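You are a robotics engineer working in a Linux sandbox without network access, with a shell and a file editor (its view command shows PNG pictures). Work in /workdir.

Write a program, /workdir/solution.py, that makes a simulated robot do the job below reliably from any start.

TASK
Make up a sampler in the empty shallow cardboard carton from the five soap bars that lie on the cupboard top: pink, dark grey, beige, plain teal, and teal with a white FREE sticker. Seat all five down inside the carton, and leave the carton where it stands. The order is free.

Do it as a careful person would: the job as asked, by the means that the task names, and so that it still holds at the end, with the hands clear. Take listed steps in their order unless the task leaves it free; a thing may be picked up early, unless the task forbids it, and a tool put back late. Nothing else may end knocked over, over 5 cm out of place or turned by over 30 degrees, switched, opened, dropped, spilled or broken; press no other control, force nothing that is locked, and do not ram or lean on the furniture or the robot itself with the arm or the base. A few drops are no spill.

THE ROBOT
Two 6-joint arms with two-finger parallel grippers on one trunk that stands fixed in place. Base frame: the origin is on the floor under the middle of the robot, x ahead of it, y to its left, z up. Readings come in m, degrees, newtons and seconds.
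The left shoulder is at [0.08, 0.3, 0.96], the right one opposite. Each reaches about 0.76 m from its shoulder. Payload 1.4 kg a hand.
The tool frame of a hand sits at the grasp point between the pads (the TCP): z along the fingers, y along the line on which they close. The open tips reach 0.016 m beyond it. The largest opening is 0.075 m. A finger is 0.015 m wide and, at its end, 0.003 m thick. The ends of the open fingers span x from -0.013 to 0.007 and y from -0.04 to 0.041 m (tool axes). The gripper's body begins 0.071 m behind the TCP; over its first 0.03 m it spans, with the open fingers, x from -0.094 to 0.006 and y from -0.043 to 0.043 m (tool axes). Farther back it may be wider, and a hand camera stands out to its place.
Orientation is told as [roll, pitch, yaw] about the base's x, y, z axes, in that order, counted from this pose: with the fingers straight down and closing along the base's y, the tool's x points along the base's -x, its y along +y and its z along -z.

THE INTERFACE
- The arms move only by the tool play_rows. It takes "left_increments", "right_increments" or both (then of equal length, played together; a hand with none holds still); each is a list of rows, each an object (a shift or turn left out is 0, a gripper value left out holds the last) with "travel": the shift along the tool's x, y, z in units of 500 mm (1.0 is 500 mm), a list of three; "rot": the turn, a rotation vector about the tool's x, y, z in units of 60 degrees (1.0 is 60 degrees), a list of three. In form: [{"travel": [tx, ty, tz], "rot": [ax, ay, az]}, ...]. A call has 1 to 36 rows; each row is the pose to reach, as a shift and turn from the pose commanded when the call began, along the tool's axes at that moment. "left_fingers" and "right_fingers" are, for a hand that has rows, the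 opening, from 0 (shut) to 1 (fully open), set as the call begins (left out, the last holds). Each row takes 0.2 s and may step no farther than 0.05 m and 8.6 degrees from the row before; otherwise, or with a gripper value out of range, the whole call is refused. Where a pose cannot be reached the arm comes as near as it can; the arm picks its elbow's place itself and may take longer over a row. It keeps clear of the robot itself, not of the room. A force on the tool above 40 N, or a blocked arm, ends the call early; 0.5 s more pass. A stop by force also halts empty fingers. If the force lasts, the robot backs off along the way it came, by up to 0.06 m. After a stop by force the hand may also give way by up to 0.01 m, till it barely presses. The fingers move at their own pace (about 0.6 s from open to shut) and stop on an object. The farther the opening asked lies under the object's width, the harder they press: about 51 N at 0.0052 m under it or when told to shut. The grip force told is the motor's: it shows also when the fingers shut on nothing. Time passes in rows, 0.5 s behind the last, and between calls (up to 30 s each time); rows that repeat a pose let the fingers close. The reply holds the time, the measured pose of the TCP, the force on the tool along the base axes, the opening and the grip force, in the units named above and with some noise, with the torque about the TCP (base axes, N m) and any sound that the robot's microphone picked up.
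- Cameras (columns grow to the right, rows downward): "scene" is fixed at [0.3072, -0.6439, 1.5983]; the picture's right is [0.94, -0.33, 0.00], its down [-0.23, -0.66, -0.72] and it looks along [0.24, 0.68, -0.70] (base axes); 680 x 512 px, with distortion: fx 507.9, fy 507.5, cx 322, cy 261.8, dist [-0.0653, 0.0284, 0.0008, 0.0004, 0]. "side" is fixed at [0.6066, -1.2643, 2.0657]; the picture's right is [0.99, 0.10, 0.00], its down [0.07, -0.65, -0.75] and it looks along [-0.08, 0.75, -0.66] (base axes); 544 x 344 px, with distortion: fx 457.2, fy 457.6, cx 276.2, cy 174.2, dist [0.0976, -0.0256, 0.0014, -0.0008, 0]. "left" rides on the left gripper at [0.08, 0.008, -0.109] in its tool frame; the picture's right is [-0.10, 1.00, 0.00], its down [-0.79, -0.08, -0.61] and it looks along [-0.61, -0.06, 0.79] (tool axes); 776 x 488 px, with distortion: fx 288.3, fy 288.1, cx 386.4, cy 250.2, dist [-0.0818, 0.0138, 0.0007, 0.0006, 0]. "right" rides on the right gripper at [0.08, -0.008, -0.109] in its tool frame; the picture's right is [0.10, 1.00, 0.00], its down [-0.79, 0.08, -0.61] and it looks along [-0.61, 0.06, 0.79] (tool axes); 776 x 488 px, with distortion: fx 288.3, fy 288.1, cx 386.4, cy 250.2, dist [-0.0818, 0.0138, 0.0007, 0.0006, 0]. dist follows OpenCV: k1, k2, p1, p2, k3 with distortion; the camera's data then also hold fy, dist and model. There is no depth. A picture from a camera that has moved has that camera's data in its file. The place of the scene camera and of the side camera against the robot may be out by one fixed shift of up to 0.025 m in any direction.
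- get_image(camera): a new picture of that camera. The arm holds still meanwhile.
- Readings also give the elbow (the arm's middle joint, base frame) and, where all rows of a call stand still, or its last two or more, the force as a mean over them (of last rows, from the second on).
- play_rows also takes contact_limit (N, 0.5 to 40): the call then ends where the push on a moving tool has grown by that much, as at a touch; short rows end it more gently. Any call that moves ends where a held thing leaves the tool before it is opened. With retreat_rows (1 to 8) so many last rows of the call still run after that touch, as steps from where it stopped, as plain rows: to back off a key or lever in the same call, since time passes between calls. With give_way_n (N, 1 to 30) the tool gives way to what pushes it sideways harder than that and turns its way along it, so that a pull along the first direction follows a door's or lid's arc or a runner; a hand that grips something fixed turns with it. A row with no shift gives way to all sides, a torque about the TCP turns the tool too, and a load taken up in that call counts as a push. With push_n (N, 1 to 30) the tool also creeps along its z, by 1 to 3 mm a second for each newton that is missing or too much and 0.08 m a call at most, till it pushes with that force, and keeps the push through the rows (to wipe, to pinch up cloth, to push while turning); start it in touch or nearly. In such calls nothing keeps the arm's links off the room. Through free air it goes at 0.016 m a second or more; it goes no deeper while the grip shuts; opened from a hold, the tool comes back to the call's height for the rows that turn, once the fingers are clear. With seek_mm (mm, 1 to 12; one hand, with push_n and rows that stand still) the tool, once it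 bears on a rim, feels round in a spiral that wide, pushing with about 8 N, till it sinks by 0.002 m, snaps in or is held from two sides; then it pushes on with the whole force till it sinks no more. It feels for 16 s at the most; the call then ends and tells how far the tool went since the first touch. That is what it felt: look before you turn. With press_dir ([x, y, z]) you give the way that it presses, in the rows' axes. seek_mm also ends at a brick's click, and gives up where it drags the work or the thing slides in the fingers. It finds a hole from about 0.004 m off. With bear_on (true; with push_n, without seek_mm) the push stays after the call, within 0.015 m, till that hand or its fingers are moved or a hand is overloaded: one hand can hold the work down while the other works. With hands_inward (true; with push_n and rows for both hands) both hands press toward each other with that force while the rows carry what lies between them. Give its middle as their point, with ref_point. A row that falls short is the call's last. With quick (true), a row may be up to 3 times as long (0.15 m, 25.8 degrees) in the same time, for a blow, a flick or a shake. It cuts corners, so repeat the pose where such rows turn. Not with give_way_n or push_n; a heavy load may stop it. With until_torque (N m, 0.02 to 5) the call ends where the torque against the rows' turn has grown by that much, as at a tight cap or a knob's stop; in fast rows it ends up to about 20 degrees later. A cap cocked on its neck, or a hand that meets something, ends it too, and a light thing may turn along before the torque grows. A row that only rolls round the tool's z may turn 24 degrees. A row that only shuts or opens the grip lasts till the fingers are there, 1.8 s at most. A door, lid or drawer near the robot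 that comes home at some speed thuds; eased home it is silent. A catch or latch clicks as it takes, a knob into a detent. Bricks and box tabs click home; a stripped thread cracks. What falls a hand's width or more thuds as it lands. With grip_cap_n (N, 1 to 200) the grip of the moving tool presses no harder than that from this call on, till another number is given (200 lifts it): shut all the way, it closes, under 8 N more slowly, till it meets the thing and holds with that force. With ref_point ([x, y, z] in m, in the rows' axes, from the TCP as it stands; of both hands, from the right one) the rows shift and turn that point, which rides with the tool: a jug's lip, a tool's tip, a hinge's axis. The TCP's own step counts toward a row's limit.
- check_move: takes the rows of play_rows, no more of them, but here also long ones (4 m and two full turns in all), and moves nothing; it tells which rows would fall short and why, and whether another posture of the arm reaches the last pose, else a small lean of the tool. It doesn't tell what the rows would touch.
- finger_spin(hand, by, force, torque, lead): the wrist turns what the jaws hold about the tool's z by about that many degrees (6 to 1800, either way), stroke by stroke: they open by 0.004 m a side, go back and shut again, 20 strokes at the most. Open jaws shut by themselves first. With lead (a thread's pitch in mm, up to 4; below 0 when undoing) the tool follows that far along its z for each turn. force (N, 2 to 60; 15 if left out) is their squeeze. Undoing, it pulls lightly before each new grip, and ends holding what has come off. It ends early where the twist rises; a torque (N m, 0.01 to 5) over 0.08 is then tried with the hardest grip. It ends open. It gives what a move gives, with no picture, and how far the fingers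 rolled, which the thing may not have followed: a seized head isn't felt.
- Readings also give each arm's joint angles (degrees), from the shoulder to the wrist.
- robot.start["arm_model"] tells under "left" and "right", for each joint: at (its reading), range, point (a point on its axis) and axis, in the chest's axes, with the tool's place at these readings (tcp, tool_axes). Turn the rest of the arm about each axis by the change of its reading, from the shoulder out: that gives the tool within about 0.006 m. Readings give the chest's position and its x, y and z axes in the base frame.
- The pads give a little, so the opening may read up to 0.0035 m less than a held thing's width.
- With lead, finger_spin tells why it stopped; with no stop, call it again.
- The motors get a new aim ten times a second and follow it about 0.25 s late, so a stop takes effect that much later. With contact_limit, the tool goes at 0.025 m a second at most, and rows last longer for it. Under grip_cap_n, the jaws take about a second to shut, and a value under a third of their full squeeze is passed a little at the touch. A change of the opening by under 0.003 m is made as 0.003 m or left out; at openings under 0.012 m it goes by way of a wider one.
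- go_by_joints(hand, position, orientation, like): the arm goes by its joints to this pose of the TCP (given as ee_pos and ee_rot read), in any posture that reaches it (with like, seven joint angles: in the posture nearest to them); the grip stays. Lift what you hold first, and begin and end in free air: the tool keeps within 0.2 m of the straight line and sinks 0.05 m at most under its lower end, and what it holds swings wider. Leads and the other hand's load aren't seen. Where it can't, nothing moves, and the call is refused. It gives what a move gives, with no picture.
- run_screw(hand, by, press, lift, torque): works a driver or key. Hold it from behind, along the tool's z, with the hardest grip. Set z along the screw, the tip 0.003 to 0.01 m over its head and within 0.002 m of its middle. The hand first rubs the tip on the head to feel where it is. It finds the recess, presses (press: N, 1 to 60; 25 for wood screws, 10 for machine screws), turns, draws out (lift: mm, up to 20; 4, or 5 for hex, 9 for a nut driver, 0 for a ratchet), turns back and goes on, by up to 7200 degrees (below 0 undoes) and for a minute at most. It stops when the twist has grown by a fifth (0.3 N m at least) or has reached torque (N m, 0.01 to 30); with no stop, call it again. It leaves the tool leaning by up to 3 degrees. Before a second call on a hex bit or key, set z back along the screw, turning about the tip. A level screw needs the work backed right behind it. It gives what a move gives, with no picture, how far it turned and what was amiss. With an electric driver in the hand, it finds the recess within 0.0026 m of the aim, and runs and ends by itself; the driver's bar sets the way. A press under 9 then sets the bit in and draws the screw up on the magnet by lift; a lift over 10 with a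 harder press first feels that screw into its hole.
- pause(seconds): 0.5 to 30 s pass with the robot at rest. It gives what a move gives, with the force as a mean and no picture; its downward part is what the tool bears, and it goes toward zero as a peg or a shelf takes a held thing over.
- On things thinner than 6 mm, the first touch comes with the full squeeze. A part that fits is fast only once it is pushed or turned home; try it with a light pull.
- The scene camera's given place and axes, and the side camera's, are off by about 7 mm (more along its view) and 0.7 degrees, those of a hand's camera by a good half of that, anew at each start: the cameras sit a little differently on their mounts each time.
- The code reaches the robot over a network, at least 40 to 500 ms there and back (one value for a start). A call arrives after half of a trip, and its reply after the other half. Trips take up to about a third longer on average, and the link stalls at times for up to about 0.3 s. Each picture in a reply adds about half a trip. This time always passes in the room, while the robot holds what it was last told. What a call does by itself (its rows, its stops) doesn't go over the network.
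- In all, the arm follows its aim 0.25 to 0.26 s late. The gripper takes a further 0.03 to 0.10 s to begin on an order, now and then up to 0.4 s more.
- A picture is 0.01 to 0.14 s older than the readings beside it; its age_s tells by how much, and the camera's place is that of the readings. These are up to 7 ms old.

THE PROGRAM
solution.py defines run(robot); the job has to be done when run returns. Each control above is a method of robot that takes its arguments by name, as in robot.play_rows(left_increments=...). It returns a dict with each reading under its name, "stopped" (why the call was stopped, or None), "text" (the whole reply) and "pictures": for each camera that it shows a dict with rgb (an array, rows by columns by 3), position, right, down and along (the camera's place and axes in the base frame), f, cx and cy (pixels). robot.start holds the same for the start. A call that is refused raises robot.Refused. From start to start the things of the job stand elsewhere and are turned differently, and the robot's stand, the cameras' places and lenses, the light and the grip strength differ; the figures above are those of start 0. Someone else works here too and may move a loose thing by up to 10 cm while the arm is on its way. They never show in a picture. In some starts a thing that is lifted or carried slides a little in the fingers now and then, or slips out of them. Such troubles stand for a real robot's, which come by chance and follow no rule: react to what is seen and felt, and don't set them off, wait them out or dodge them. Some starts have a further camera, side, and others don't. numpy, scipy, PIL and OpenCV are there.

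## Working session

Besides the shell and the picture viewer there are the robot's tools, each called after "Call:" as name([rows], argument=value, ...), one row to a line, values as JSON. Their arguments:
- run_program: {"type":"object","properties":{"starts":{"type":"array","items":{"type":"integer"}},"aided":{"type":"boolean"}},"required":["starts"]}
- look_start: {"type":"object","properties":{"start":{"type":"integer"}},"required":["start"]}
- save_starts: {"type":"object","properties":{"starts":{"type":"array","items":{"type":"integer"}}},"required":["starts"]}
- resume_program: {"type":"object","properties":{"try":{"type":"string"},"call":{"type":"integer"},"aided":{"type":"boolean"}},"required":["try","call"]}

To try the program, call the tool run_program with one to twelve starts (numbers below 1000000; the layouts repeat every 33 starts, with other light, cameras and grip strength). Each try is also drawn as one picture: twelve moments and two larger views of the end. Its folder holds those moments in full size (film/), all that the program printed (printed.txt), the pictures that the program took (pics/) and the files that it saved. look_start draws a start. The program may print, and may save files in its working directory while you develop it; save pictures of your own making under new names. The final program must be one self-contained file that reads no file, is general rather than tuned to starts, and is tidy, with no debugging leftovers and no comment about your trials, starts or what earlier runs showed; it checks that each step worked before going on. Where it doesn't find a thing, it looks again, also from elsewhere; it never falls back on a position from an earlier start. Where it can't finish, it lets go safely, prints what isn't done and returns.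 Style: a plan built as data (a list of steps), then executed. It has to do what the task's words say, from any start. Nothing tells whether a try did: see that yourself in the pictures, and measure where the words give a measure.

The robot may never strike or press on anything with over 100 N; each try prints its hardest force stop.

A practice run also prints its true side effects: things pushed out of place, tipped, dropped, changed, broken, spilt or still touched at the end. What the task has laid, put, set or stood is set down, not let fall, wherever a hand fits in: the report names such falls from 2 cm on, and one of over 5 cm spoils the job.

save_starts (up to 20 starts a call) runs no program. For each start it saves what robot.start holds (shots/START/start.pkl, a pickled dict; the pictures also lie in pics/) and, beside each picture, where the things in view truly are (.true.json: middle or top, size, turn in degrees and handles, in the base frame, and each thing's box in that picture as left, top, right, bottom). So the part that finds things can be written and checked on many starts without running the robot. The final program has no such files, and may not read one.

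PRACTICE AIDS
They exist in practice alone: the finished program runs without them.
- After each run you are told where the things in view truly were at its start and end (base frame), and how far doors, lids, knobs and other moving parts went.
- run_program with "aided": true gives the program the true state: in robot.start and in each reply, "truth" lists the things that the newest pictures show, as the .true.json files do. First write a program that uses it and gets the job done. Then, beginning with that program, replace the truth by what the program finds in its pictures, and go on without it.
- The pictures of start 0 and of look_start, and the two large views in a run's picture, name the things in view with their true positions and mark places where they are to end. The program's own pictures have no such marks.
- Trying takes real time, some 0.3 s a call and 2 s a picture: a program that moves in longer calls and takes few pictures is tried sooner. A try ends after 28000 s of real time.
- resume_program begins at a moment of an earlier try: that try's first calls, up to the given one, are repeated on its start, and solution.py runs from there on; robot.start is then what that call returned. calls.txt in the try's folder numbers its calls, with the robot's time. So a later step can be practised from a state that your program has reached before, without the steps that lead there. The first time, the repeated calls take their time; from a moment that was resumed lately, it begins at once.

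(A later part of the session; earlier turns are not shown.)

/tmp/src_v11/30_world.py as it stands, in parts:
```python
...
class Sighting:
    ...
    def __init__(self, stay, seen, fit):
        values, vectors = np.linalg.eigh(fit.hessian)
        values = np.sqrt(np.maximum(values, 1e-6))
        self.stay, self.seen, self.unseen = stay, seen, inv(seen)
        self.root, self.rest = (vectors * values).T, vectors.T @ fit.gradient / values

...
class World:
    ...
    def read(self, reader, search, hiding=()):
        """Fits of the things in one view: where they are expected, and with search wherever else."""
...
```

```bash
cd /workdir && sed -n 1560,2000p solution.py
```

```text
    """Cheap ways to pair up to three bars with as many slots, best first; costs is by bar and slot."""
    sets = []
    for first, added in enumerate(costs.min(0, initial=np.inf) + crowding):
        free = np.flatnonzero(np.isfinite(added))
        totals = (np.zeros(()), added[free], added[free, None] + added[free] + crowding[np.ix_(free, free)])[count - 1]
        if np.isfinite(totals).any():
            sets.append(sorted([first, *free[list(np.unravel_index(totals.argmin(), totals.shape))]]))
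    ways = [(costs[bars, slots].sum() + sum(crowding[pair] for pair in itertools.combinations(slots, 2)), bars, slots)
            for slots in set(map(tuple, sets)) for bars in itertools.permutations(range(len(costs)), count)]
    cheapest_of = {slots: bars for _, bars, slots in sorted(ways, reverse=True)}
    return [list(zip(bars, slots)) for cost, bars, slots in sorted(ways)
            if cheapest_of[slots] == bars and cost < np.inf]


# ------------------------------------------------------------------------------------ motion

FRICTION = np.radians([0.2, 0.72, 0.3, 0.15, 0.3, 0.22])    # by how much each joint trails its aim


class Trouble(Exception):
    """A step went wrong, and the things may now lie anywhere."""


class Outdated(Trouble):
    """A step no longer fits the things as they have just been seen."""


class Driver:
    """Moves the arms to true poses, by way of their error models and readings."""

    def __init__(self, robot):
        self.robot, self.reply = robot, robot.start
        self.leads = {"left": np.zeros(6), "right": np.zeros(6)}

    def joints(self, arm):
        return arm.invert(arm.reading(self.reply))

    def tool(self, arm):
        return arm.tool(self.joints(arm))

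    def width(self, arm):
        return self.reply[arm.name + "_width"]

    def view(self, arm):
        return View(arm, self.robot.get_image(camera=arm.name)["pictures"][arm.name], self.width(arm))

    def led(self, arm, poses):
        """Steps to the poses, with each joint aimed ahead of its way by what friction holds it back."""
        joints, lead, steps = self.joints(arm), self.leads[arm.name], []
        origin = inv(arm.frames(joints + lead)[-1])
        for goal in arm.invert(np.array(poses)):
            joints, lead = goal, np.clip(lead + 2 * (goal - joints), -FRICTION, FRICTION)
            steps.append(unscrew(origin @ arm.frames(joints + lead)[-1]))
        self.leads[arm.name] = lead
        return steps

    def play(self, arm, poses, **options):
        """Pass through poses, given as they should read, and come to rest at the last."""
        poses = list(poses) + [poses[-1]]
        for first in range(0, len(poses), 36):
            steps = self.led(arm, poses[first:first + 36])
            rows = [{"travel": (s[3:] / 0.5).tolist(), "rot": (np.degrees(s[:3]) / 60).tolist()} for s in steps]
            try:
                self.reply = self.robot.play_rows(**{arm.name + "_increments": rows}, **options)
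            except self.robot.Refused as refusal:
                raise Trouble(f"the {arm.name} arm refused to move: {refusal}") from refusal
            if self.reply["stopped"]:
                raise Trouble(f"the {arm.name} arm was stopped: {self.reply['stopped']}")

    def follow(self, arm, way, stride, **options):
        """Play way(share), for share from 0 to 1, in as few rows as the stride allows."""
        for count in itertools.count(1):
            poses = [way(share) for share in np.linspace(0, 1, count + 1)]
            if all(np.all(np.less(apart(a, b), (stride, 4 * stride))) for a, b in zip(poses, poses[1:])):
                return self.play(arm, poses[1:], **options)

    def swing(self, arm, pose, points, ceiling):
        """Go by the joints, in an arc that keeps the points (tool frame) well over the ceiling."""
        begin, end = self.joints(arm), arm.joints_for(pose)
        length = max(apart(self.tool(arm), pose) * np.array([1, 0.1]))

        def way(share):
            joints = begin + share * (end - begin)
            tool = arm.tool(joints)
            lack = max(ceiling + 0.035 - lowest(tool, points), 0) * min(min(share, 1 - share) * length / 0.04, 1)
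            joints[1] -= lack / np.linalg.norm(tool[:2, 3] - arm.foot[:2])
            return arm.frames(joints)[-1]

        self.follow(arm, way, 0.023)

    def line(self, arm, pose, stride=0.005):
        begin, end = arm.reading(self.reply), arm.frames(arm.joints_for(pose))[-1]
        self.follow(arm, lambda share: blend(begin, end, share), stride)

    def settle(self, arm, pose, limits=(0.003,)):
        """Work off what the soft joints have left undone, ever more warily; tells how far off the tool remains."""
        for within, share in zip(limits, (1, 1, 0.5, 0.5)):
            if np.all(np.less(apart(self.tool(arm), pose), (within, 7 * within))):
                break
            self.line(arm, blend(self.tool(arm), pose, share))
        return gap(self.tool(arm), pose)

    def stages(self, arm, begin, end, shares):
        """Go along a line in stages, each of which makes up for what the last fell short."""
        for share in shares:
            self.line(arm, blend(begin, end, share))

    def drag(self, arm, pose):
        """Go along a line, bearing down lightly all the way."""
        begin, end = arm.reading(self.reply), arm.frames(arm.joints_for(pose))[-1]
        way = blend(begin, end, np.maximum(np.arange(-8, 17) / 16, 0))
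        self.play(arm, way, push_n=2, press_dir=(-begin[2, :3]).tolist())

    def fingers(self, arm, width, rows=4):
        share = float(np.clip(width / OPEN, 0, 1))
        self.play(arm, [arm.reading(self.reply)] * rows, **{arm.name + "_fingers": share})
        return self.width(arm)


# --------------------------------------------------------------------------------------- job

# Poses of the left hand (x, y, z, heading, lean); the right hand's are their mirror images.
PARK = (0.30, 0.40, 1.10, 10, 35)
SURVEY = ((0.42, 0.30, 1.06, 0, 25), (0.40, 0.33, 0.99, 25, 8), (0.46, 0.29, 1.00, -45, 25),
          (0.58, 0.24, 1.03, 0, 35), (0.50, 0.14, 1.02, 15, 35), (0.44, 0.14, 1.06, -35, 25))
SEARCH = ((0.36, 0.26, 1.04, 0, 5), (0.55, 0.36, 1.03, 10, 30), (0.62, 0.30, 1.02, -10, 42),
          (0.56, 0.08, 1.03, -25, 38), (0.42, 0.04, 1.03, -40, 12))
# Small departures from a planned place that may make setting down easier.
NUDGES = lattice(*[np.arange(-2, 3) * 0.003] * 2, np.radians([-3, 0, 3]))


def posture(arm, x, y, z, heading, lean):
    return hand_pose((x, y * arm.side, z), np.radians(heading) * arm.side, np.radians(lean))


def feasible(option, what):
    if np.isinf(option.cost):
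        raise Outdated(f"there is no way to {what}")
    return option


class Job:
    """Executes steps, and checks by sight and by feel that each has worked."""

    def __init__(self, robot):
        self.drive = Driver(robot)
        self.world = World([Arm(name, robot.start) for name in ("left", "right")])
        self.things = {}                      # as last seen, and as the arm that saw them has to take them
        self.held, self.grip = None, None     # the bar last taken, and while it is held the tool in its frame
        self.out = set(self.world.arms)       # the arms that are not parked
        self.slipped = {}                     # bars taken up and not set down since, and the tries to regain each

    # Getting about

    def load(self):
        """The points that ride with the working hand."""
        hand = hand_points(OPEN)
        return hand if self.grip is None else np.vstack([hand, put(inv(self.grip), BAR_POINTS)])

    def ceiling(self):
        return max([RIM, *(top_of(name, pose) for name, pose in self.world.poses().items() if name != "carton")])

    def rise(self, arm):
        """Lift the hand until it is clear of everything."""
        for _ in range(3):
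            tool = self.drive.tool(arm)
            lack = self.ceiling() + 0.014 - lowest(tool, self.load())
            if lack > 0.004:
                self.drive.line(arm, hover(arm, tool[None], lack * UP, 0)[0][0], 0.015)

    def go(self, arm, pose):
        for other in self.out - {arm}:
            self.park(other)
        self.out.add(arm)
        self.rise(arm)
        self.drive.swing(arm, pose, self.load(), self.ceiling())

    def park(self, arm):
        self.rise(arm)
        self.drive.swing(arm, posture(arm, *PARK), self.load(), self.ceiling())
        self.out.discard(arm)

    def over(self, arm, option):
        """Come to rest over the place of an option."""
        if differ(self.drive.tool(arm), option.over, 0.025, 12):
            self.go(arm, option.over)
        self.drive.settle(arm, option.over)

    def down(self, arm, option, shares):
        self.drive.stages(arm, option.over, option.tool, shares)
        if self.drive.settle(arm, option.tool, (0.0015, 0.002, 0.004, 0.004)) > 0.008:
            raise Trouble(f"the {arm.name} hand did not get down to its place")

    def up(self, arm, option):
        self.drive.stages(arm, option.tool, option.over, (0.4, 1))
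        self.rise(arm)

    # Looking

    def survey(self):
        """Look over the whole top with both hands, and from more places if something is missing."""
        views = []
        for tour in (SURVEY, SEARCH):
            for arm in self.world.arms:
                closer = [pose for point in self.world.astray.values() for pose in vantages(arm, point)]
                for pose in [posture(arm, *pose) for pose in tour] + closer * (tour is SEARCH):
                    self.go(arm, shifted(pose, max(RIM + 0.045 - lowest(pose, self.load()), 0) * UP))
                    views.append(self.drive.view(arm))
            self.world.survey(views)
            if len(self.world.stays) > len(NAMES) and not self.world.astray:
                break

    def look(self, arm, search=False):
        """Take a picture from where the hand is; tells which things it shows."""
        reader, hiding = Reader(self.drive.view(arm)), []
        if self.grip is not None:
            grip = reader.fit_held(self.world.faces[self.held], self.grip)
            self.grip = self.grip if grip is None else grip
            hiding = [(arm.tool(reader.view.joints) @ inv(self.grip), BAR + 0.003)]
        shown = self.world.observe(reader, search, hiding)
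        self.things = self.world.seen_from(reader.view)
        return shown

    def viewpoints(self, arm, name):
        """Pairs (arm, pose) from which to look at a thing; the other arm's help where little shows to this one."""
        def hidden(viewer, tool):
            label = put(pose, lattice(*np.linspace(-LABEL_HALF, LABEL_HALF, 5).T, [BAR[2]]))
            return in_sight((tool @ viewer.mount)[:3, 3], label, self.world.solids([name])).mean() < 0.5

        pose, viewers = self.world.stays[name].pose, self.world.arms if self.grip is None else [arm]
        pairs = [(viewer, shifted(tool, max(self.ceiling() + 0.025 - lowest(tool, self.load()), 0) * UP))
                 for viewer in viewers for tool in vantages(viewer, pose[:3, 3])]
        return sorted(pairs, key=lambda pair: (name != "carton" and hidden(*pair), pair[0] is not arm))

    def find(self, arm, *names, from_here=True):
        """See things from where the hand is, or else from elsewhere."""
        shown = self.look(arm, search=self.grip is None) if from_here else set()
        for name in names:
            for viewer, pose in self.viewpoints(arm, name):
                if name not in shown:
                    self.go(viewer, pose)
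                    shown |= self.look(viewer, search=self.grip is None)
            if name not in shown:
                raise Trouble(f"the {name} is not where it was")
        return self.things[names[0]]

    def others(self, *names):
        return {name: pose for name, pose in self.things.items() if name not in names}

    # Steps

    def do(self, step):
        """Execute a step; tells whether the things now lie as the plan has foreseen."""
        before = self.things = self.world.flattened()
        if step.name in self.slipped:
            self.slipped[step.name] += 1
        try:
            {"carry": self.carry, "shove": self.shove}[step.action](step)
        except Trouble as trouble:
            if not isinstance(trouble, Outdated):
                self.world.lose(step.name, self.drive.tool(step.arm))
            raise
        after = self.world.flattened()
        foreseen = {**before, step.name: after["carton"] @ step.goal}
        return foreseen.keys() == after.keys() and not any(differ(after[n], foreseen[n], 0.004, 4) for n in after)

    def carry(self, step):
        """Take a bar to its goal; if that fails with the bar still in hand, put it back."""
        arm, name = step.arm, step.name
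        origin, bar = self.approach(arm, name, step.how)
        try:
            self.take(arm, name, origin, bar)
            self.place(arm, name, step.goal)
        except Trouble:
            if self.holds(arm):
                self.rise(arm)
                self.over(arm, origin)
                self.down(arm, origin, (0.3, 0.6, 0.85, 1))
                self.release(arm, name, origin, bar)
            raise

    def holds(self, arm):
        return self.grip is not None and -0.005 < self.drive.width(arm) - 2 * BAR[1] < 0.0012

    def approach(self, arm, name, grip):
        """Bring the open fingers down round a bar; tells by which option, and where the bar lies."""
        def aim():
            for margins in (DOING, WEDGED)[:1 + (name in self.slipped or name in self.world.astray)]:
                option = pick_option(arm, grip, self.things[name], self.others(name), margins)
                if np.isfinite(option.cost):
                    break
            return feasible(option, f"take the {name} bar")

        self.over(arm, aim())
        for again in range(4):
            bar, option = self.find(arm, name), aim()
            self.over(arm, option)
            self.drive.stages(arm, option.over, option.tool, (0.3, 0.5))
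            shown = self.look(arm, search=True)
            if (name in shown or again) and not differ(self.things[name], bar, 0.008, 6):
                break
            self.rise(arm)
        else:
            raise Trouble(f"the {name} bar keeps moving")
        change = aligned(self.things[name], bar) @ inv(bar)
        option = Option(option.cost, change @ option.tool, change @ option.over)
        self.down(arm, option, (0.55, 0.85, 1))
        return option, change @ bar

    def take(self, arm, name, option, bar):
        self.drive.fingers(arm, 0)
        self.held, self.grip = name, gripped(inv(bar) @ self.drive.tool(arm))
        if not self.holds(arm):
            raise Trouble(f"the fingers did not close on the {name} bar")
        del self.world.stays[name], self.things[name]
        self.slipped[name] = 0
        self.up(arm, option)

    def place(self, arm, name, goal):
        """Set the held bar down at a goal in the carton's frame."""
        def slot():
            return self.things["carton"] @ goal

        def aim():
            slots = slot() @ rigid(np.outer(NUDGES[:, 2], UP), NUDGES * (1, 1, 0))
            departure = ((NUDGES / (0.005, 0.005, 0.07)) ** 2).sum(1)
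            options = place_options(arm, self.grip, slots, self.things, DOING, FINE_SLANTS)
            return feasible(cheapest(options, departure), f"set the {name} bar down")

        self.over(arm, aim())
        for _ in range(3):
            if in_carton(np.eye(4), goal):
                self.find(arm, "carton")
            else:
                self.look(arm)
            aimed, grip, option = slot(), self.grip, aim()
            self.over(arm, option)
            self.drive.stages(arm, option.over, option.tool, (0.15, 0.35))
            self.look(arm)
            if not self.holds(arm):
                raise Trouble(f"the {name} bar has slipped out")
            if not differ(slot(), aimed, 0.005, 3) and not differ(inv(self.grip), inv(grip), 0.004, 4):
                break
            self.rise(arm)
        change = slot() @ inv(aimed)
        option = Option(option.cost, change @ option.tool, change @ option.over)
        self.down(arm, option, (0.45, 0.7, 0.9, 1))
        self.release(arm, name, option, aimed)
        self.find(arm, name)

    def release(self, arm, name, option, slot):
        bar = self.drive.tool(arm) @ inv(self.grip)
        self.drive.fingers(arm, RELEASE)
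        self.grip = None
        self.world.stays[name] = Stay(name, flat(*bar[:2, 3], slot[2, 3], yaw_of(bar)))
        self.world.astray.pop(name, None)
        self.slipped.pop(name, None)
        self.up(arm, option)
        self.drive.fingers(arm, OPEN, 1)

    def shove(self, step):
        """Slide a bar with the shut fingers."""
        def check():
            if differ(self.things[name], planned, 0.008, 6):
                raise Outdated(f"the {name} bar has moved")

        arm, name, stroke = step.arm, step.name, step.how
        planned, names = self.things[name], [name, "carton"][:1 + in_carton(np.eye(4), step.goal)]
        bar = self.find(arm, *names, from_here=False)
        check()
        row = self.world.packed() if in_carton(self.things["carton"], bar) and not stroke.drag else [name]
        begin, end = stroke_options(arm, bar, stroke, self.others(*row), DOING)
        feasible(begin, f"shove the {name} bar")
        self.drive.fingers(arm, 0, 1)
        self.over(arm, begin)
        self.look(arm, search=True)
        check()
        self.down(arm, begin, (0.3, 0.6, 0.85, 1))
        if stroke.drag:
            self.drive.drag(arm, end.tool)
            self.rise(arm)
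        else:
            count = 1 + int(gap(begin.tool, end.tool) / 0.016)
            self.drive.stages(arm, begin.tool, end.tool, np.arange(1, count + 1) / count)
            self.drive.settle(arm, end.tool)
            self.up(arm, end)
        self.drive.fingers(arm, OPEN, 1)
        self.world.stays[name] = Stay(name, aligned(self.things["carton"] @ step.goal, bar))
        if not differ(self.find(arm, *names, from_here=False), bar, np.linalg.norm(stroke.travel) / 4, 5):
            raise Outdated(f"the {name} bar did not slide")

    def let_go(self):
        """Open the hands where they are, and take them out of the way."""
        self.grip = None
        for arm, _ in itertools.product(list(self.out), range(3)):
            with contextlib.suppress(Trouble):
                if arm in self.out:
                    if 0.01 < self.drive.width(arm) < RELEASE - 0.003:
                        self.drive.fingers(arm, RELEASE)
                    self.park(arm)
                    self.drive.fingers(arm, OPEN, 1)

    def undone(self):
        """The bars that are not known to lie seated in the carton."""
        poses = self.world.poses()
        return [name for name in NAMES
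                if name not in poses or "carton" not in poses or level_of(poses["carton"], poses[name]) is None]


def gripped(tool):
    """The tool in the frame of a bar, once the closing fingers have centred and squared that."""
    squared = rigid(np.cross(tool[:3, 1], (0, np.sign(tool[1, 1]), 0))) @ tool
    squared[:3, 3] = tool[:3, 3] * (1, 0, 1)
    return squared


def run(robot):
    job, failures, lost = Job(robot), [], True
    for _ in range(60):
        step = None
        try:
            if lost:
                job.survey()
            plan = Planner(job.world, failures, job.slipped).plan() if "carton" in job.world.stays else []
            if not plan and (lost or not job.undone()) or len(failures) > 12:
                break
            lost = not plan
            for step in plan:
                if not job.do(step):
                    break
        except Trouble as trouble:
            print(f"Planning anew: {trouble}.")
            failures += [step] if step else []
            lost = not isinstance(trouble, Outdated)
            job.let_go()
    job.let_go()
    undone = job.undone()
    print(f"Not seated in the carton: {', '.join(undone)}." if undone else "All five bars are seated in the carton.")
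    for name in job.slipped:
        print(f"The {name} bar has slipped from the fingers and could not be taken up again.")
```

```bash
cd /workdir && sed -i 's/self.stay, self.seen, self.unseen = stay, seen, inv(seen)/self.stay, self.unseen = stay, inv(seen)/' src/30_world.py && cd dev && python3 build.py && python3 -c "import ast;ast.parse(open('/workdir/solution.py').read())" && grep -n 'self.unseen =' ../solution.py && cp -r /workdir/src /tmp/src_v12 && md5sum ../solution.py
```

```text
640:        self.stay, self.unseen = stay, inv(seen)
f61d45f23348f3fa917b839235d53bef  ../solution.py
```

Call:
run_program(starts=[3001,3004,3007,3010,3013,3016,3019,3022,3025,3028,3031,3000], aided=false)

```text
start 3001: the program ran to its end; ended at 564 s after 275 calls; force stops 0; side effects: none; picture: runs/042_start3001/film.png
truly, at the start (base frame, m): soap bar middle [0.529, 0.159, 0.87], turned -5.0 degrees; soap carton middle [0.565, -0.044, 0.891], turned 90.0 degrees; soap bar middle [0.587, -0.366, 0.87], turned 12.0 degrees; soap bar middle [0.521, 0.263, 0.87], turned -157.0 degrees; soap bar middle [0.723, 0.079, 0.87], turned 113.0 degrees; stickered soap bar middle [0.53, -0.25, 0.87], turned 0.0 degrees; right cupboard door middle [0.431, -0.474, 0.67], turned to 0.0 degrees (shut 0.0, open 108.0); left cupboard door middle [0.431, 0.074, 0.67], turned to 0.0 degrees (shut 0.0, open 108.0); kitchen scale middle [0.6, -0.56, 0.869], turned -90.0 degrees; kitchen scale tare button middle [0.514, -0.615, 0.879], slid to -0.0 (shut 0.0, open 0.002); rubber stamp middle [0.802, -0.4, 0.899], turned -90.0 degrees
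truly, at the end (base frame, m): soap bar middle [0.56, -0.04, 0.874], turned -1.0 degrees; soap carton middle [0.565, -0.044, 0.891], turned 90.0 degrees; soap bar middle [0.573, -0.121, 0.874], turned 0.0 degrees; soap bar middle [0.565, -0.011, 0.895], turned 150.0 degrees; soap bar middle [0.564, -0.103, 0.895], turned 151.0 degrees; stickered soap bar middle [0.575, 0.041, 0.874], turned -1.0 degrees; kitchen scale tare button middle [0.514, -0.615, 0.879], slid to -0.0 (shut 0.0, open 0.002); kitchen scale middle [0.6, -0.56, 0.869], turned -90.0 degrees
truly, parts that move: right cupboard door turns from 0 (shut) to 108 (open) degrees: 0 at the start, 0 to 0 on the way, 0 at the end; left cupboard door turns from 0 (shut) to 108 (open) degrees: 0 at the start, 0 to 0 on the way, 0 at the end; kitchen scale tare button slides from 0 (shut) to 2 (open) mm: -0 at the start, -0 to -0 on the way, -0 at the end
Planning anew: the right arm was stopped: stopped in row 5 (right hand): the held thing left the tool; the commanded pose is now the measured one.
All five bars are seated in the carton.

start 3004: the program ran to its end; ended at 448 s after 223 calls; force stops 0; side effects: none; picture: runs/042_start3004/film.png
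truly, at the start (base frame, m): soap bar middle [0.512, 0.26, 0.87], turned -177.0 degrees; soap carton middle [0.556, 0.073, 0.891], turned 22.0 degrees; soap bar middle [0.549, -0.297, 0.87], turned 13.0 degrees; soap bar middle [0.518, 0.374, 0.87], turned -15.0 degrees; soap bar middle [0.681, 0.368, 0.87], turned -26.0 degrees; stickered soap bar middle [0.527, -0.132, 0.87], turned 12.0 degrees; right cupboard door middle [0.431, -0.374, 0.67], turned to 0.0 degrees (shut 0.0, open 108.0); kitchen scale tare button middle [0.514, -0.515, 0.879], slid to -0.0 (shut 0.0, open 0.002); kitchen scale middle [0.6, -0.46, 0.869], turned -90.0 degrees; rubber stamp middle [0.802, -0.3, 0.899], turned -90.0 degrees
truly, at the end (base frame, m): soap bar middle [0.493, 0.042, 0.874], turned 112.0 degrees; soap carton middle [0.556, 0.073, 0.891], turned 22.0 degrees; soap bar middle [0.592, 0.087, 0.895], turned 83.0 degrees; soap bar middle [0.639, 0.097, 0.874], turned -69.0 degrees; soap bar middle [0.559, 0.084, 0.874], turned -67.0 degrees; stickered soap bar middle [0.5, 0.053, 0.895], turned 82.0 degrees; kitchen scale tare button middle [0.514, -0.515, 0.879], slid to -0.0 (shut 0.0, open 0.002); kitchen scale middle [0.6, -0.46, 0.869], turned -90.0 degrees
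truly, parts that move: right cupboard door turns from 0 (shut) to 108 (open) degrees: 0 at the start, 0 to 0 on the way, 0 at the end; kitchen scale tare button slides from 0 (shut) to 2 (open) mm: -0 at the start, -0 to -0 on the way, -0 at the end; left cupboard door turns from 0 (shut) to 108 (open) degrees: 0 at the start, 0 to 0 on the way, 0 at the end
Planning anew: the left arm was stopped: stopped in row 7 (left hand): the held thing left the tool; the commanded pose is now the measured one.
All five bars are seated in the carton.

start 3007: the program ran to its end; ended at 579 s after 319 calls; force stops 0; side effects: none; picture: runs/042_start3007/film.png
truly, at the start (base frame, m): soap bar middle [0.482, 0.171, 0.87], turned 71.0 degrees; soap carton middle [0.624, -0.063, 0.891], turned 165.0 degrees; soap bar middle [0.653, -0.36, 0.87], turned 3.0 degrees; soap bar middle [0.608, 0.279, 0.87], turned 90.0 degrees; soap bar middle [0.71, 0.127, 0.87], turned -86.0 degrees; stickered soap bar middle [0.49, -0.322, 0.87], turned 82.0 degrees; right cupboard door middle [0.431, -0.474, 0.67], turned to 0.0 degrees (shut 0.0, open 108.0); left cupboard door middle [0.431, 0.074, 0.67], turned to 0.0 degrees (shut 0.0, open 108.0); kitchen scale middle [0.6, -0.56, 0.869], turned -90.0 degrees; rubber stamp middle [0.802, -0.4, 0.899], turned -90.0 degrees
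truly, at the end (base frame, m): soap bar middle [0.709, -0.094, 0.874], turned 74.0 degrees; soap carton middle [0.624, -0.063, 0.891], turned 165.0 degrees; soap bar middle [0.645, -0.066, 0.874], turned 75.0 degrees; soap bar middle [0.686, -0.081, 0.895], turned 60.0 degrees; soap bar middle [0.59, -0.035, 0.895], turned -16.0 degrees; stickered soap bar middle [0.57, -0.033, 0.874], turned 75.0 degrees; kitchen scale tare button middle [0.514, -0.615, 0.879], slid to -0.0 (shut 0.0, open 0.002); kitchen scale middle [0.6, -0.56, 0.869], turned -90.0 degrees
truly, parts that move: right cupboard door turns from 0 (shut) to 108 (open) degrees: 0 at the start, 0 to 0 on the way, 0 at the end; left cupboard door turns from 0 (shut) to 108 (open) degrees: 0 at the start, 0 to 0 on the way, 0 at the end; kitchen scale tare button slides from 0 (shut) to 2 (open) mm: -0 at the start, -0 to -0 on the way, -0 at the end
All five bars are seated in the carton.

start 3010: the program ran to its end; ended at 369 s after 180 calls; force stops 0; side effects: none; picture: runs/042_start3010/film.png
truly, at the start (base frame, m): soap bar middle [0.441, 0.267, 0.87], turned -129.0 degrees; soap carton middle [0.507, 0.04, 0.891], turned 169.0 degrees; soap bar middle [0.453, -0.273, 0.87], turned -23.0 degrees; soap bar middle [0.419, 0.411, 0.87], turned -30.0 degrees; soap bar middle [0.623, 0.347, 0.87], turned 159.0 degrees; stickered soap bar middle [0.403, -0.134, 0.87], turned -165.0 degrees; right cupboard door middle [0.331, -0.374, 0.67], turned to 0.0 degrees (shut 0.0, open 108.0); kitchen scale tare button middle [0.414, -0.515, 0.879], slid to -0.0 (shut 0.0, open 0.002); left cupboard door middle [0.331, 0.174, 0.67], turned to 0.0 degrees (shut 0.0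, open 108.0); kitchen scale middle [0.5, -0.46, 0.869], turned -90.0 degrees; rubber stamp middle [0.702, -0.3, 0.899], turned -90.0 degrees
truly, at the end (base frame, m): soap bar middle [0.593, 0.014, 0.874], turned 79.0 degrees; soap carton middle [0.507, 0.04, 0.891], turned 169.0 degrees; soap bar middle [0.433, 0.064, 0.874], turned 79.0 degrees; soap bar middle [0.514, 0.038, 0.874], turned -102.0 degrees; soap bar middle [0.567, 0.046, 0.895], turned 169.0 degrees; stickered soap bar middle [0.449, 0.056, 0.895], turned -117.0 degrees; kitchen scale tare button middle [0.414, -0.515, 0.879], slid to -0.0 (shut 0.0, open 0.002); kitchen scale middle [0.5, -0.46, 0.869], turned -90.0 degrees; right cupboard door middle [0.331, -0.374, 0.67], turned to 0.0 degrees (shut 0.0, open 108.0)
truly, parts that move: right cupboard door turns from 0 (shut) to 108 (open) degrees: 0 at the start, 0 to 0 on the way, 0 at the end; kitchen scale tare button slides from 0 (shut) to 2 (open) mm: -0 at the start, -0 to -0 on the way, -0 at the end; left cupboard door turns from 0 (shut) to 108 (open) degrees: 0 at the start, 0 to 0 on the way, 0 at the end
All five bars are seated in the carton.

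start 3013: the program ran to its end; ended at 381 s after 185 calls; force stops 0; side effects: none; picture: runs/042_start3013/film.png
truly, at the start (base frame, m): soap bar middle [0.47, 0.27, 0.87], turned 0.0 degrees; soap carton middle [0.504, 0.089, 0.891], turned 151.0 degrees; soap bar middle [0.428, -0.273, 0.87], turned -101.0 degrees; soap bar middle [0.474, 0.366, 0.87], turned -170.0 degrees; soap bar middle [0.692, 0.328, 0.87], turned -171.0 degrees; stickered soap bar middle [0.46, -0.106, 0.87], turned -6.0 degrees; right cupboard door middle [0.381, -0.374, 0.67], turned to 0.0 degrees (shut 0.0, open 108.0); kitchen scale tare button middle [0.464, -0.515, 0.879], slid to -0.0 (shut 0.0, open 0.002); kitchen scale middle [0.55, -0.46, 0.869], turned -90.0 degrees; rubber stamp middle [0.752, -0.3, 0.899], turned -90.0 degrees
truly, at the end (base frame, m): soap bar middle [0.451, 0.12, 0.895], turned 77.0 degrees; soap carton middle [0.504, 0.089, 0.891], turned 151.0 degrees; soap bar middle [0.507, 0.097, 0.874], turned -118.0 degrees; soap bar middle [0.58, 0.055, 0.874], turned 62.0 degrees; soap bar middle [0.559, 0.077, 0.895], turned 152.0 degrees; stickered soap bar middle [0.43, 0.132, 0.874], turned 60.0 degrees; kitchen scale tare button middle [0.464, -0.515, 0.879], slid to -0.0 (shut 0.0, open 0.002); kitchen scale middle [0.55, -0.46, 0.869], turned -90.0 degrees; right cupboard door middle [0.381, -0.374, 0.67], turned to 0.0 degrees (shut 0.0, open 108.0)
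truly, parts that move: right cupboard door turns from 0 (shut) to 108 (open) degrees: 0 at the start, 0 to 0 on the way, 0 at the end; kitchen scale tare button slides from 0 (shut) to 2 (open) mm: -0 at the start, -0 to -0 on the way, -0 at the end; left cupboard door turns from 0 (shut) to 108 (open) degrees: 0 at the start, 0 to 0 on the way, 0 at the end
All five bars are seated in the carton.

start 3016: the program ran to its end; ended at 386 s after 200 calls; force stops 0; side effects: none; picture: runs/042_start3016/film.png
truly, at the start (base frame, m): soap bar middle [0.479, 0.225, 0.87], turned 41.0 degrees; soap carton middle [0.577, 0.005, 0.891], turned -20.0 degrees; soap bar middle [0.612, -0.348, 0.87], turned 30.0 degrees; soap bar middle [0.451, 0.346, 0.87], turned 15.0 degrees; soap bar middle [0.724, 0.204, 0.87], turned -81.0 degrees; stickered soap bar middle [0.451, -0.2, 0.87], turned 115.0 degrees; right cupboard door middle [0.381, -0.424, 0.67], turned to 0.0 degrees (shut 0.0, open 108.0); kitchen scale middle [0.55, -0.51, 0.869], turned -90.0 degrees; kitchen scale tare button middle [0.464, -0.565, 0.879], slid to -0.0 (shut 0.0, open 0.002); left cupboard door middle [0.381, 0.124, 0.67], turned to 0.0 degrees (shut 0.0, open 108.0); rubber stamp middle [0.752, -0.35, 0.899], turned -90.0 degrees
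truly, at the end (base frame, m): soap bar middle [0.585, 0.01, 0.874], turned 70.0 degrees; soap carton middle [0.577, 0.005, 0.891], turned -20.0 degrees; soap bar middle [0.514, 0.037, 0.874], turned 70.0 degrees; soap bar middle [0.635, 0.004, 0.895], turned -5.0 degrees; soap bar middle [0.53, 0.026, 0.895], turned -94.0 degrees; stickered soap bar middle [0.658, -0.021, 0.874], turned -111.0 degrees; kitchen scale tare button middle [0.464, -0.565, 0.879], slid to -0.0 (shut 0.0, open 0.002); kitchen scale middle [0.55, -0.51, 0.869], turned -90.0 degrees; right cupboard door middle [0.381, -0.424, 0.67], turned to 0.0 degrees (shut 0.0, open 108.0)
truly, parts that move: right cupboard door turns from 0 (shut) to 108 (open) degrees: 0 at the start, 0 to 0 on the way, 0 at the end; kitchen scale tare button slides from 0 (shut) to 2 (open) mm: -0 at the start, -0 to -0 on the way, -0 at the end; left cupboard door turns from 0 (shut) to 108 (open) degrees: 0 at the start, 0 to 0 on the way, 0 at the end
All five bars are seated in the carton.

start 3019: the program ran to its end; ended at 558 s after 274 calls; force stops 0; side effects: none; picture: runs/042_start3019/film.png
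truly, at the start (base frame, m): soap bar middle [0.535, 0.272, 0.87], turned -156.0 degrees; soap carton middle [0.629, 0.046, 0.891], turned -47.0 degrees; soap bar middle [0.654, -0.289, 0.87], turned 32.0 degrees; soap bar middle [0.523, 0.391, 0.87], turned 5.0 degrees; soap bar middle [0.685, 0.27, 0.87], turned 137.0 degrees; stickered soap bar middle [0.505, -0.267, 0.87], turned -105.0 degrees; right cupboard door middle [0.431, -0.374, 0.67], turned to 0.0 degrees (shut 0.0, open 108.0); kitchen scale tare button middle [0.514, -0.515, 0.879], slid to -0.0 (shut 0.0, open 0.002); kitchen scale middle [0.6, -0.46, 0.869], turned -90.0 degrees; rubber stamp middle [0.802, -0.3, 0.899], turned -90.0 degrees
truly, at the end (base frame, m): soap bar middle [0.684, -0.024, 0.874], turned -141.0 degrees; soap carton middle [0.629, 0.046, 0.891], turned -47.0 degrees; soap bar middle [0.585, 0.095, 0.895], turned 44.0 degrees; soap bar middle [0.64, 0.027, 0.874], turned 35.0 degrees; soap bar middle [0.665, 0.004, 0.895], turned -164.0 degrees; stickered soap bar middle [0.591, 0.09, 0.874], turned -137.0 degrees; kitchen scale tare button middle [0.514, -0.515, 0.879], slid to -0.0 (shut 0.0, open 0.002); kitchen scale middle [0.6, -0.46, 0.869], turned -90.0 degrees
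truly, parts that move: right cupboard door turns from 0 (shut) to 108 (open) degrees: 0 at the start, 0 to 0 on the way, 0 at the end; kitchen scale tare button slides from 0 (shut) to 2 (open) mm: -0 at the start, -0 to -0 on the way, -0 at the end; left cupboard door turns from 0 (shut) to 108 (open) degrees: 0 at the start, 0 to 0 on the way, 0 at the end
All five bars are seated in the carton.

start 3022: the program ran to its end; ended at 455 s after 238 calls; force stops 0; side effects: none; picture: runs/042_start3022/film.png
truly, at the start (base frame, m): soap bar middle [0.535, 0.181, 0.87], turned -174.0 degrees; soap carton middle [0.418, -0.098, 0.891], turned -91.0 degrees; soap bar middle [0.562, -0.381, 0.87], turned -100.0 degrees; soap bar middle [0.404, 0.203, 0.87], turned 104.0 degrees; soap bar middle [0.683, 0.185, 0.87], turned -129.0 degrees; stickered soap bar middle [0.399, -0.286, 0.87], turned -4.0 degrees; right cupboard door middle [0.331, -0.474, 0.67], turned to 0.0 degrees (shut 0.0, open 108.0); left cupboard door middle [0.331, 0.074, 0.67], turned to 0.0 degrees (shut 0.0, open 108.0); kitchen scale middle [0.5, -0.56, 0.869], turned -90.0 degrees; kitchen scale tare button middle [0.414, -0.615, 0.879], slid to -0.0 (shut 0.0, open 0.002); rubber stamp middle [0.702, -0.4, 0.899], turned -90.0 degrees
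truly, at the end (base frame, m): soap bar middle [0.426, -0.1, 0.874], turned 178.0 degrees; soap carton middle [0.418, -0.098, 0.891], turned -91.0 degrees; soap bar middle [0.426, -0.181, 0.874], turned -1.0 degrees; soap bar middle [0.426, -0.017, 0.874], turned 179.0 degrees; soap bar middle [0.416, -0.036, 0.895], turned 164.0 degrees; stickered soap bar middle [0.434, -0.155, 0.895], turned 89.0 degrees; kitchen scale tare button middle [0.414, -0.615, 0.879], slid to -0.0 (shut 0.0, open 0.002); kitchen scale middle [0.5, -0.56, 0.869], turned -90.0 degrees; right cupboard door middle [0.331, -0.474, 0.67], turned to 0.0 degrees (shut 0.0, open 108.0)
truly, parts that move: right cupboard door turns from 0 (shut) to 108 (open) degrees: 0 at the start, 0 to 0 on the way, 0 at the end; left cupboard door turns from 0 (shut) to 108 (open) degrees: 0 at the start, 0 to 0 on the way, 0 at the end; kitchen scale tare button slides from 0 (shut) to 2 (open) mm: -0 at the start, -0 to -0 on the way, -0 at the end
All five bars are seated in the carton.

start 3025: the program ran to its end; ended at 780 s after 352 calls; force stops 0; side effects: none; picture: runs/042_start3025/film.png
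truly, at the start (base frame, m): soap bar middle [0.485, 0.091, 0.87], turned 108.0 degrees; soap carton middle [0.639, -0.019, 0.891], turned -94.0 degrees; soap bar middle [0.546, -0.342, 0.87], turned 164.0 degrees; soap bar middle [0.55, 0.292, 0.87], turned 150.0 degrees; soap bar middle [0.79, 0.23, 0.87], turned 20.0 degrees; stickered soap bar middle [0.53, -0.25, 0.87], turned 0.0 degrees; right cupboard door middle [0.431, -0.474, 0.67], turned to 0.0 degrees (shut 0.0, open 108.0); left cupboard door middle [0.431, 0.074, 0.67], turned to 0.0 degrees (shut 0.0, open 108.0); kitchen scale middle [0.6, -0.56, 0.869], turned -90.0 degrees; rubber stamp middle [0.802, -0.4, 0.899], turned -90.0 degrees
truly, at the end (base frame, m): soap bar middle [0.643, -0.016, 0.874], turned -4.0 degrees; soap carton middle [0.639, -0.019, 0.891], turned -94.0 degrees; soap bar middle [0.637, -0.089, 0.874], turned 177.0 degrees; soap bar middle [0.653, 0.051, 0.874], turned 176.0 degrees; soap bar middle [0.647, -0.002, 0.895], turned -3.0 degrees; stickered soap bar middle [0.636, -0.093, 0.895], turned -3.0 degrees; kitchen scale tare button middle [0.514, -0.615, 0.879], slid to -0.0 (shut 0.0, open 0.002); kitchen scale middle [0.6, -0.56, 0.869], turned -90.0 degrees
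truly, parts that move: right cupboard door turns from 0 (shut) to 108 (open) degrees: 0 at the start, 0 to 0 on the way, 0 at the end; left cupboard door turns from 0 (shut) to 108 (open) degrees: 0 at the start, 0 to 0 on the way, 0 at the end; kitchen scale tare button slides from 0 (shut) to 2 (open) mm: -0 at the start, -0 to -0 on the way, -0 at the end
Planning anew: the right arm was stopped: stopped in row 7 (right hand): the held thing left the tool; the commanded pose is now the measured one.
Planning anew: the right arm was stopped: stopped in row 8 (right hand): the held thing left the tool; the commanded pose is now the measured one.
All five bars are seated in the carton.

start 3028: the program ran to its end; ended at 676 s after 311 calls; force stops 0; side effects: none; picture: runs/042_start3028/film.png
truly, at the start (base frame, m): soap bar middle [0.574, 0.123, 0.87], turned 88.0 degrees; soap carton middle [0.543, -0.073, 0.891], turned 21.0 degrees; soap bar middle [0.448, -0.383, 0.87], turned 40.0 degrees; soap bar middle [0.55, 0.296, 0.87], turned 65.0 degrees; soap bar middle [0.693, 0.176, 0.87], turned -137.0 degrees; stickered soap bar middle [0.48, -0.25, 0.87], turned 0.0 degrees; right cupboard door middle [0.381, -0.474, 0.67], turned to 0.0 degrees (shut 0.0, open 108.0); kitchen scale middle [0.55, -0.56, 0.869], turned -90.0 degrees; left cupboard door middle [0.381, 0.074, 0.67], turned to 0.0 degrees (shut 0.0, open 108.0); kitchen scale tare button middle [0.464, -0.615, 0.879], slid to -0.0 (shut 0.0, open 0.002); rubber stamp middle [0.752, -0.4, 0.899], turned -90.0 degrees
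truly, at the end (base frame, m): soap bar middle [0.474, -0.107, 0.874], turned 110.0 degrees; soap carton middle [0.543, -0.073, 0.891], turned 21.0 degrees; soap bar middle [0.554, -0.08, 0.874], turned -69.0 degrees; soap bar middle [0.628, -0.052, 0.874], turned -67.0 degrees; soap bar middle [0.478, -0.095, 0.895], turned 96.0 degrees; stickered soap bar middle [0.593, -0.073, 0.895], turned 6.0 degrees; kitchen scale tare button middle [0.464, -0.615, 0.879], slid to -0.0 (shut 0.0, open 0.002); kitchen scale middle [0.55, -0.56, 0.869], turned -90.0 degrees; right cupboard door middle [0.381, -0.474, 0.67], turned to 0.0 degrees (shut 0.0, open 108.0)
truly, parts that move: right cupboard door turns from 0 (shut) to 108 (open) degrees: 0 at the start, 0 to 0 on the way, 0 at the end; left cupboard door turns from 0 (shut) to 108 (open) degrees: 0 at the start, 0 to 0 on the way, 0 at the end; kitchen scale tare button slides from 0 (shut) to 2 (open) mm: -0 at the start, -0 to -0 on the way, -0 at the end
Planning anew: the left arm was stopped: stopped in row 8 (left hand): the held thing left the tool; the commanded pose is now the measured one.
Planning anew: the right arm was stopped: stopped in row 7 (right hand): the held thing left the tool; the commanded pose is now the measured one.
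All five bars are seated in the carton.

start 3031: the program ran to its end; ended at 627 s after 306 calls; force stops 0; side effects: none; picture: runs/042_start3031/film.png
truly, at the start (base frame, m): soap bar middle [0.477, 0.227, 0.87], turned -35.0 degrees; soap carton middle [0.549, -0.046, 0.891], turned 178.0 degrees; soap bar middle [0.544, -0.34, 0.87], turned -155.0 degrees; soap bar middle [0.46, 0.354, 0.87], turned -151.0 degrees; soap bar middle [0.708, 0.263, 0.87], turned -27.0 degrees; stickered soap bar middle [0.49, -0.211, 0.87], turned 31.0 degrees; right cupboard door middle [0.381, -0.424, 0.67], turned to 0.0 degrees (shut 0.0, open 108.0); kitchen scale middle [0.55, -0.51, 0.869], turned -90.0 degrees; left cupboard door middle [0.381, 0.124, 0.67], turned to 0.0 degrees (shut 0.0, open 108.0); rubber stamp middle [0.752, -0.35, 0.899], turned -90.0 degrees
truly, at the end (base frame, m): soap bar middle [0.477, -0.047, 0.874], turned -91.0 degrees; soap carton middle [0.549, -0.041, 0.891], turned 179.0 degrees; soap bar middle [0.638, -0.049, 0.874], turned -94.0 degrees; soap bar middle [0.563, -0.049, 0.874], turned 89.0 degrees; soap bar middle [0.576, -0.042, 0.895], turned -76.0 degrees; stickered soap bar middle [0.478, -0.035, 0.895], turned -106.0 degrees; kitchen scale tare button middle [0.464, -0.565, 0.879], slid to -0.0 (shut 0.0, open 0.002); kitchen scale middle [0.55, -0.51, 0.869], turned -90.0 degrees; right cupboard door middle [0.381, -0.424, 0.67], turned to 0.0 degrees (shut 0.0, open 108.0)
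truly, parts that move: right cupboard door turns from 0 (shut) to 108 (open) degrees: 0 at the start, 0 to 0 on the way, 0 at the end; left cupboard door turns from 0 (shut) to 108 (open) degrees: 0 at the start, 0 to 0 on the way, 0 at the end; kitchen scale tare button slides from 0 (shut) to 2 (open) mm: -0 at the start, -0 to -0 on the way, -0 at the end
Planning anew: the right arm was stopped: stopped in row 11 (right hand): the held thing left the tool; the commanded pose is now the measured one.
All five bars are seated in the carton.

start 3000: the program ran to its end; ended at 685 s after 341 calls; force stops 0; side effects: none; picture: runs/042_start3000/film.png
truly, at the start (base frame, m): soap bar middle [0.491, 0.268, 0.87], turned 170.0 degrees; soap carton middle [0.63, 0.063, 0.891], turned 135.0 degrees; soap bar middle [0.591, -0.294, 0.87], turned 44.0 degrees; soap bar middle [0.524, 0.402, 0.87], turned 104.0 degrees; soap bar middle [0.703, 0.289, 0.87], turned -65.0 degrees; stickered soap bar middle [0.518, -0.146, 0.87], turned 167.0 degrees; right cupboard door middle [0.431, -0.374, 0.67], turned to 0.0 degrees (shut 0.0, open 108.0); kitchen scale tare button middle [0.514, -0.515, 0.879], slid to -0.0 (shut 0.0, open 0.002); kitchen scale middle [0.6, -0.46, 0.869], turned -90.0 degrees; rubber stamp middle [0.802, -0.3, 0.899], turned -90.0 degrees
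truly, at the end (base frame, m): soap bar middle [0.697, -0.004, 0.874], turned -139.0 degrees; soap carton middle [0.63, 0.063, 0.891], turned 135.0 degrees; soap bar middle [0.658, 0.037, 0.895], turned 15.0 degrees; soap bar middle [0.643, 0.05, 0.874], turned -137.0 degrees; soap bar middle [0.586, 0.106, 0.895], turned 30.0 degrees; stickered soap bar middle [0.596, 0.109, 0.874], turned -135.0 degrees; kitchen scale tare button middle [0.514, -0.515, 0.879], slid to -0.0 (shut 0.0, open 0.002); kitchen scale middle [0.6, -0.46, 0.869], turned -90.0 degrees
truly, parts that move: right cupboard door turns from 0 (shut) to 108 (open) degrees: 0 at the start, 0 to 0 on the way, 0 at the end; kitchen scale tare button slides from 0 (shut) to 2 (open) mm: -0 at the start, -0 to -0 on the way, -0 at the end; left cupboard door turns from 0 (shut) to 108 (open) degrees: 0 at the start, 0 to 0 on the way, 0 at the end
Planning anew: the left arm was stopped: stopped in row 6 (left hand): the held thing left the tool; the commanded pose is now the measured one.
All five bars are seated in the carton.
```

View /workdir/runs/042_start3031/film.png

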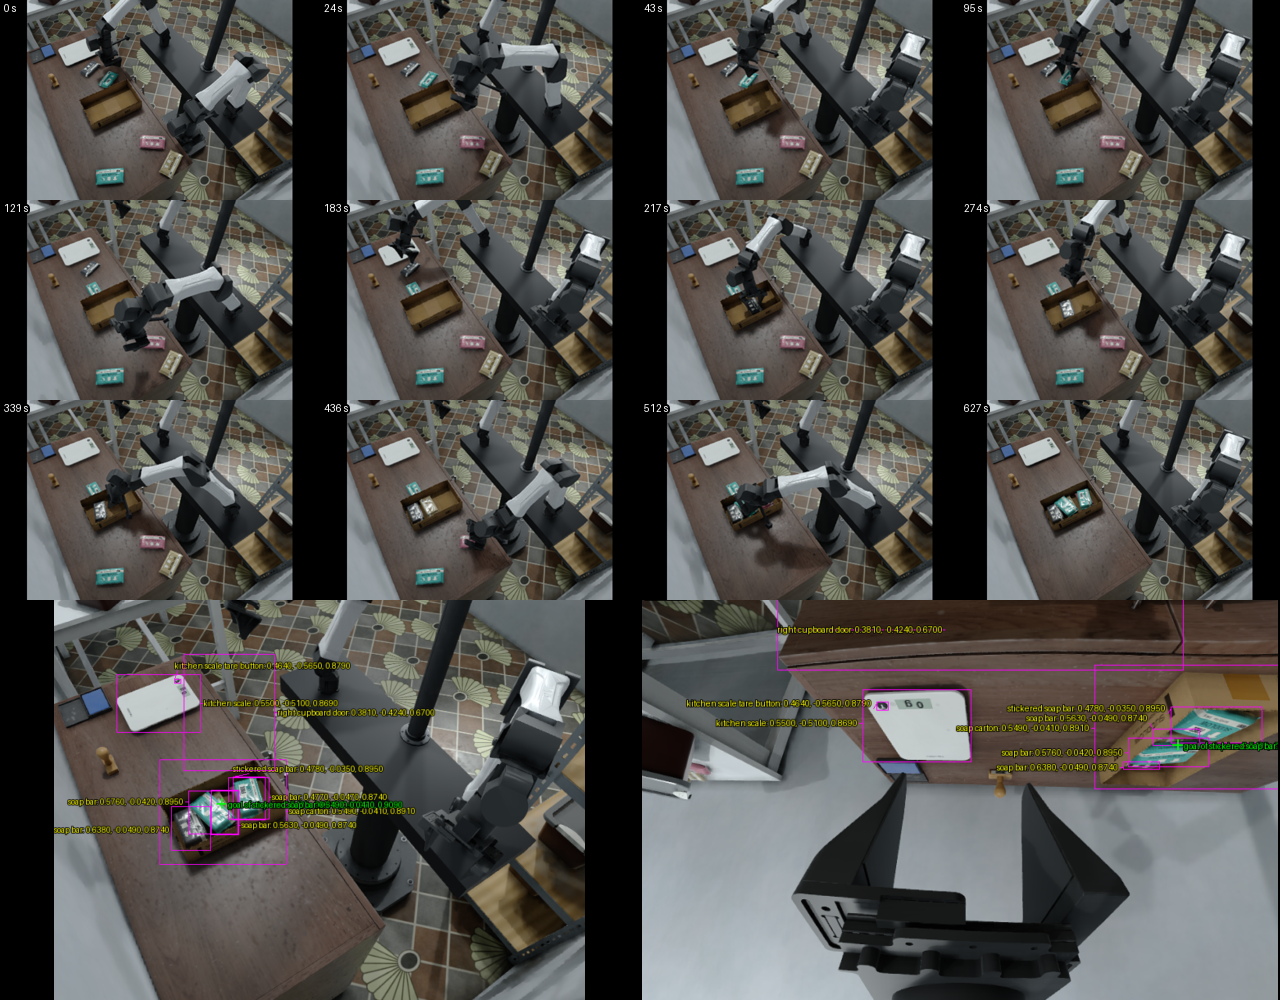

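View /workdir/runs/042_start3025/film.png

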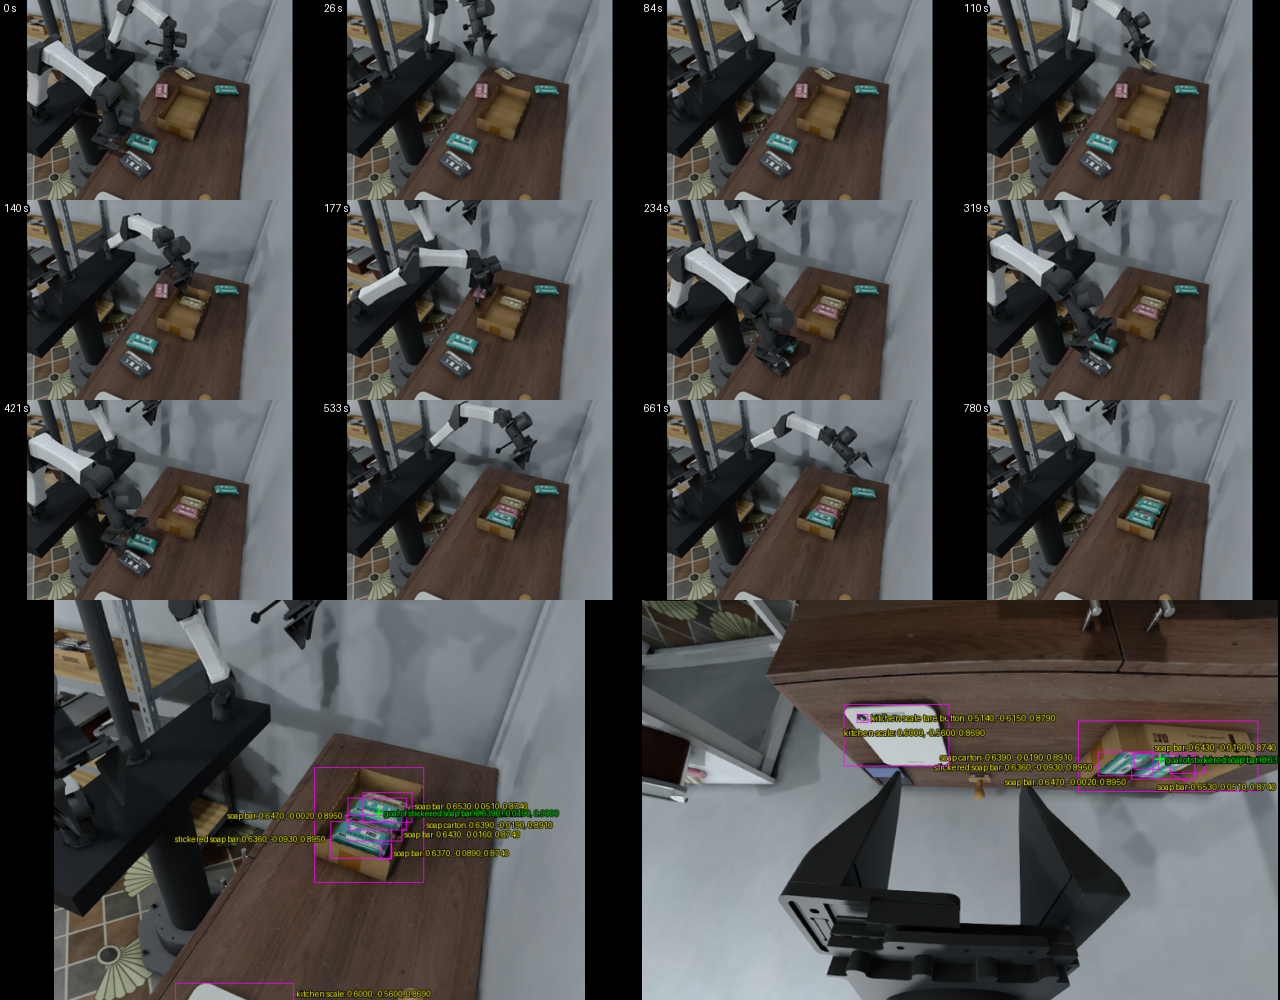

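```bash
cd /workdir/runs; ls 042_start3031 042_start3031/film | head -40; for d in 042_*; do echo $d $(grep -c 'held thing left' $d/printed.txt); done; md5sum /workdir/solution.py
```

```text
042_start3031:
calls.txt
film
film.png
pics
printed.txt
solution.py

042_start3031/film:
00_0s.png
01_24s.png
02_43s.png
03_95s.png
04_121s.png
05_183s.png
06_217s.png
07_274s.png
08_339s.png
09_436s.png
10_512s.png
11_627s.png
042_start3000 1
042_start3001 1
042_start3004 1
042_start3007 0
042_start3010 0
042_start3013 0
042_start3016 0
042_start3019 0
042_start3022 0
042_start3025 2
042_start3028 2
042_start3031 1
f61d45f23348f3fa917b839235d53bef  /workdir/solution.py
```

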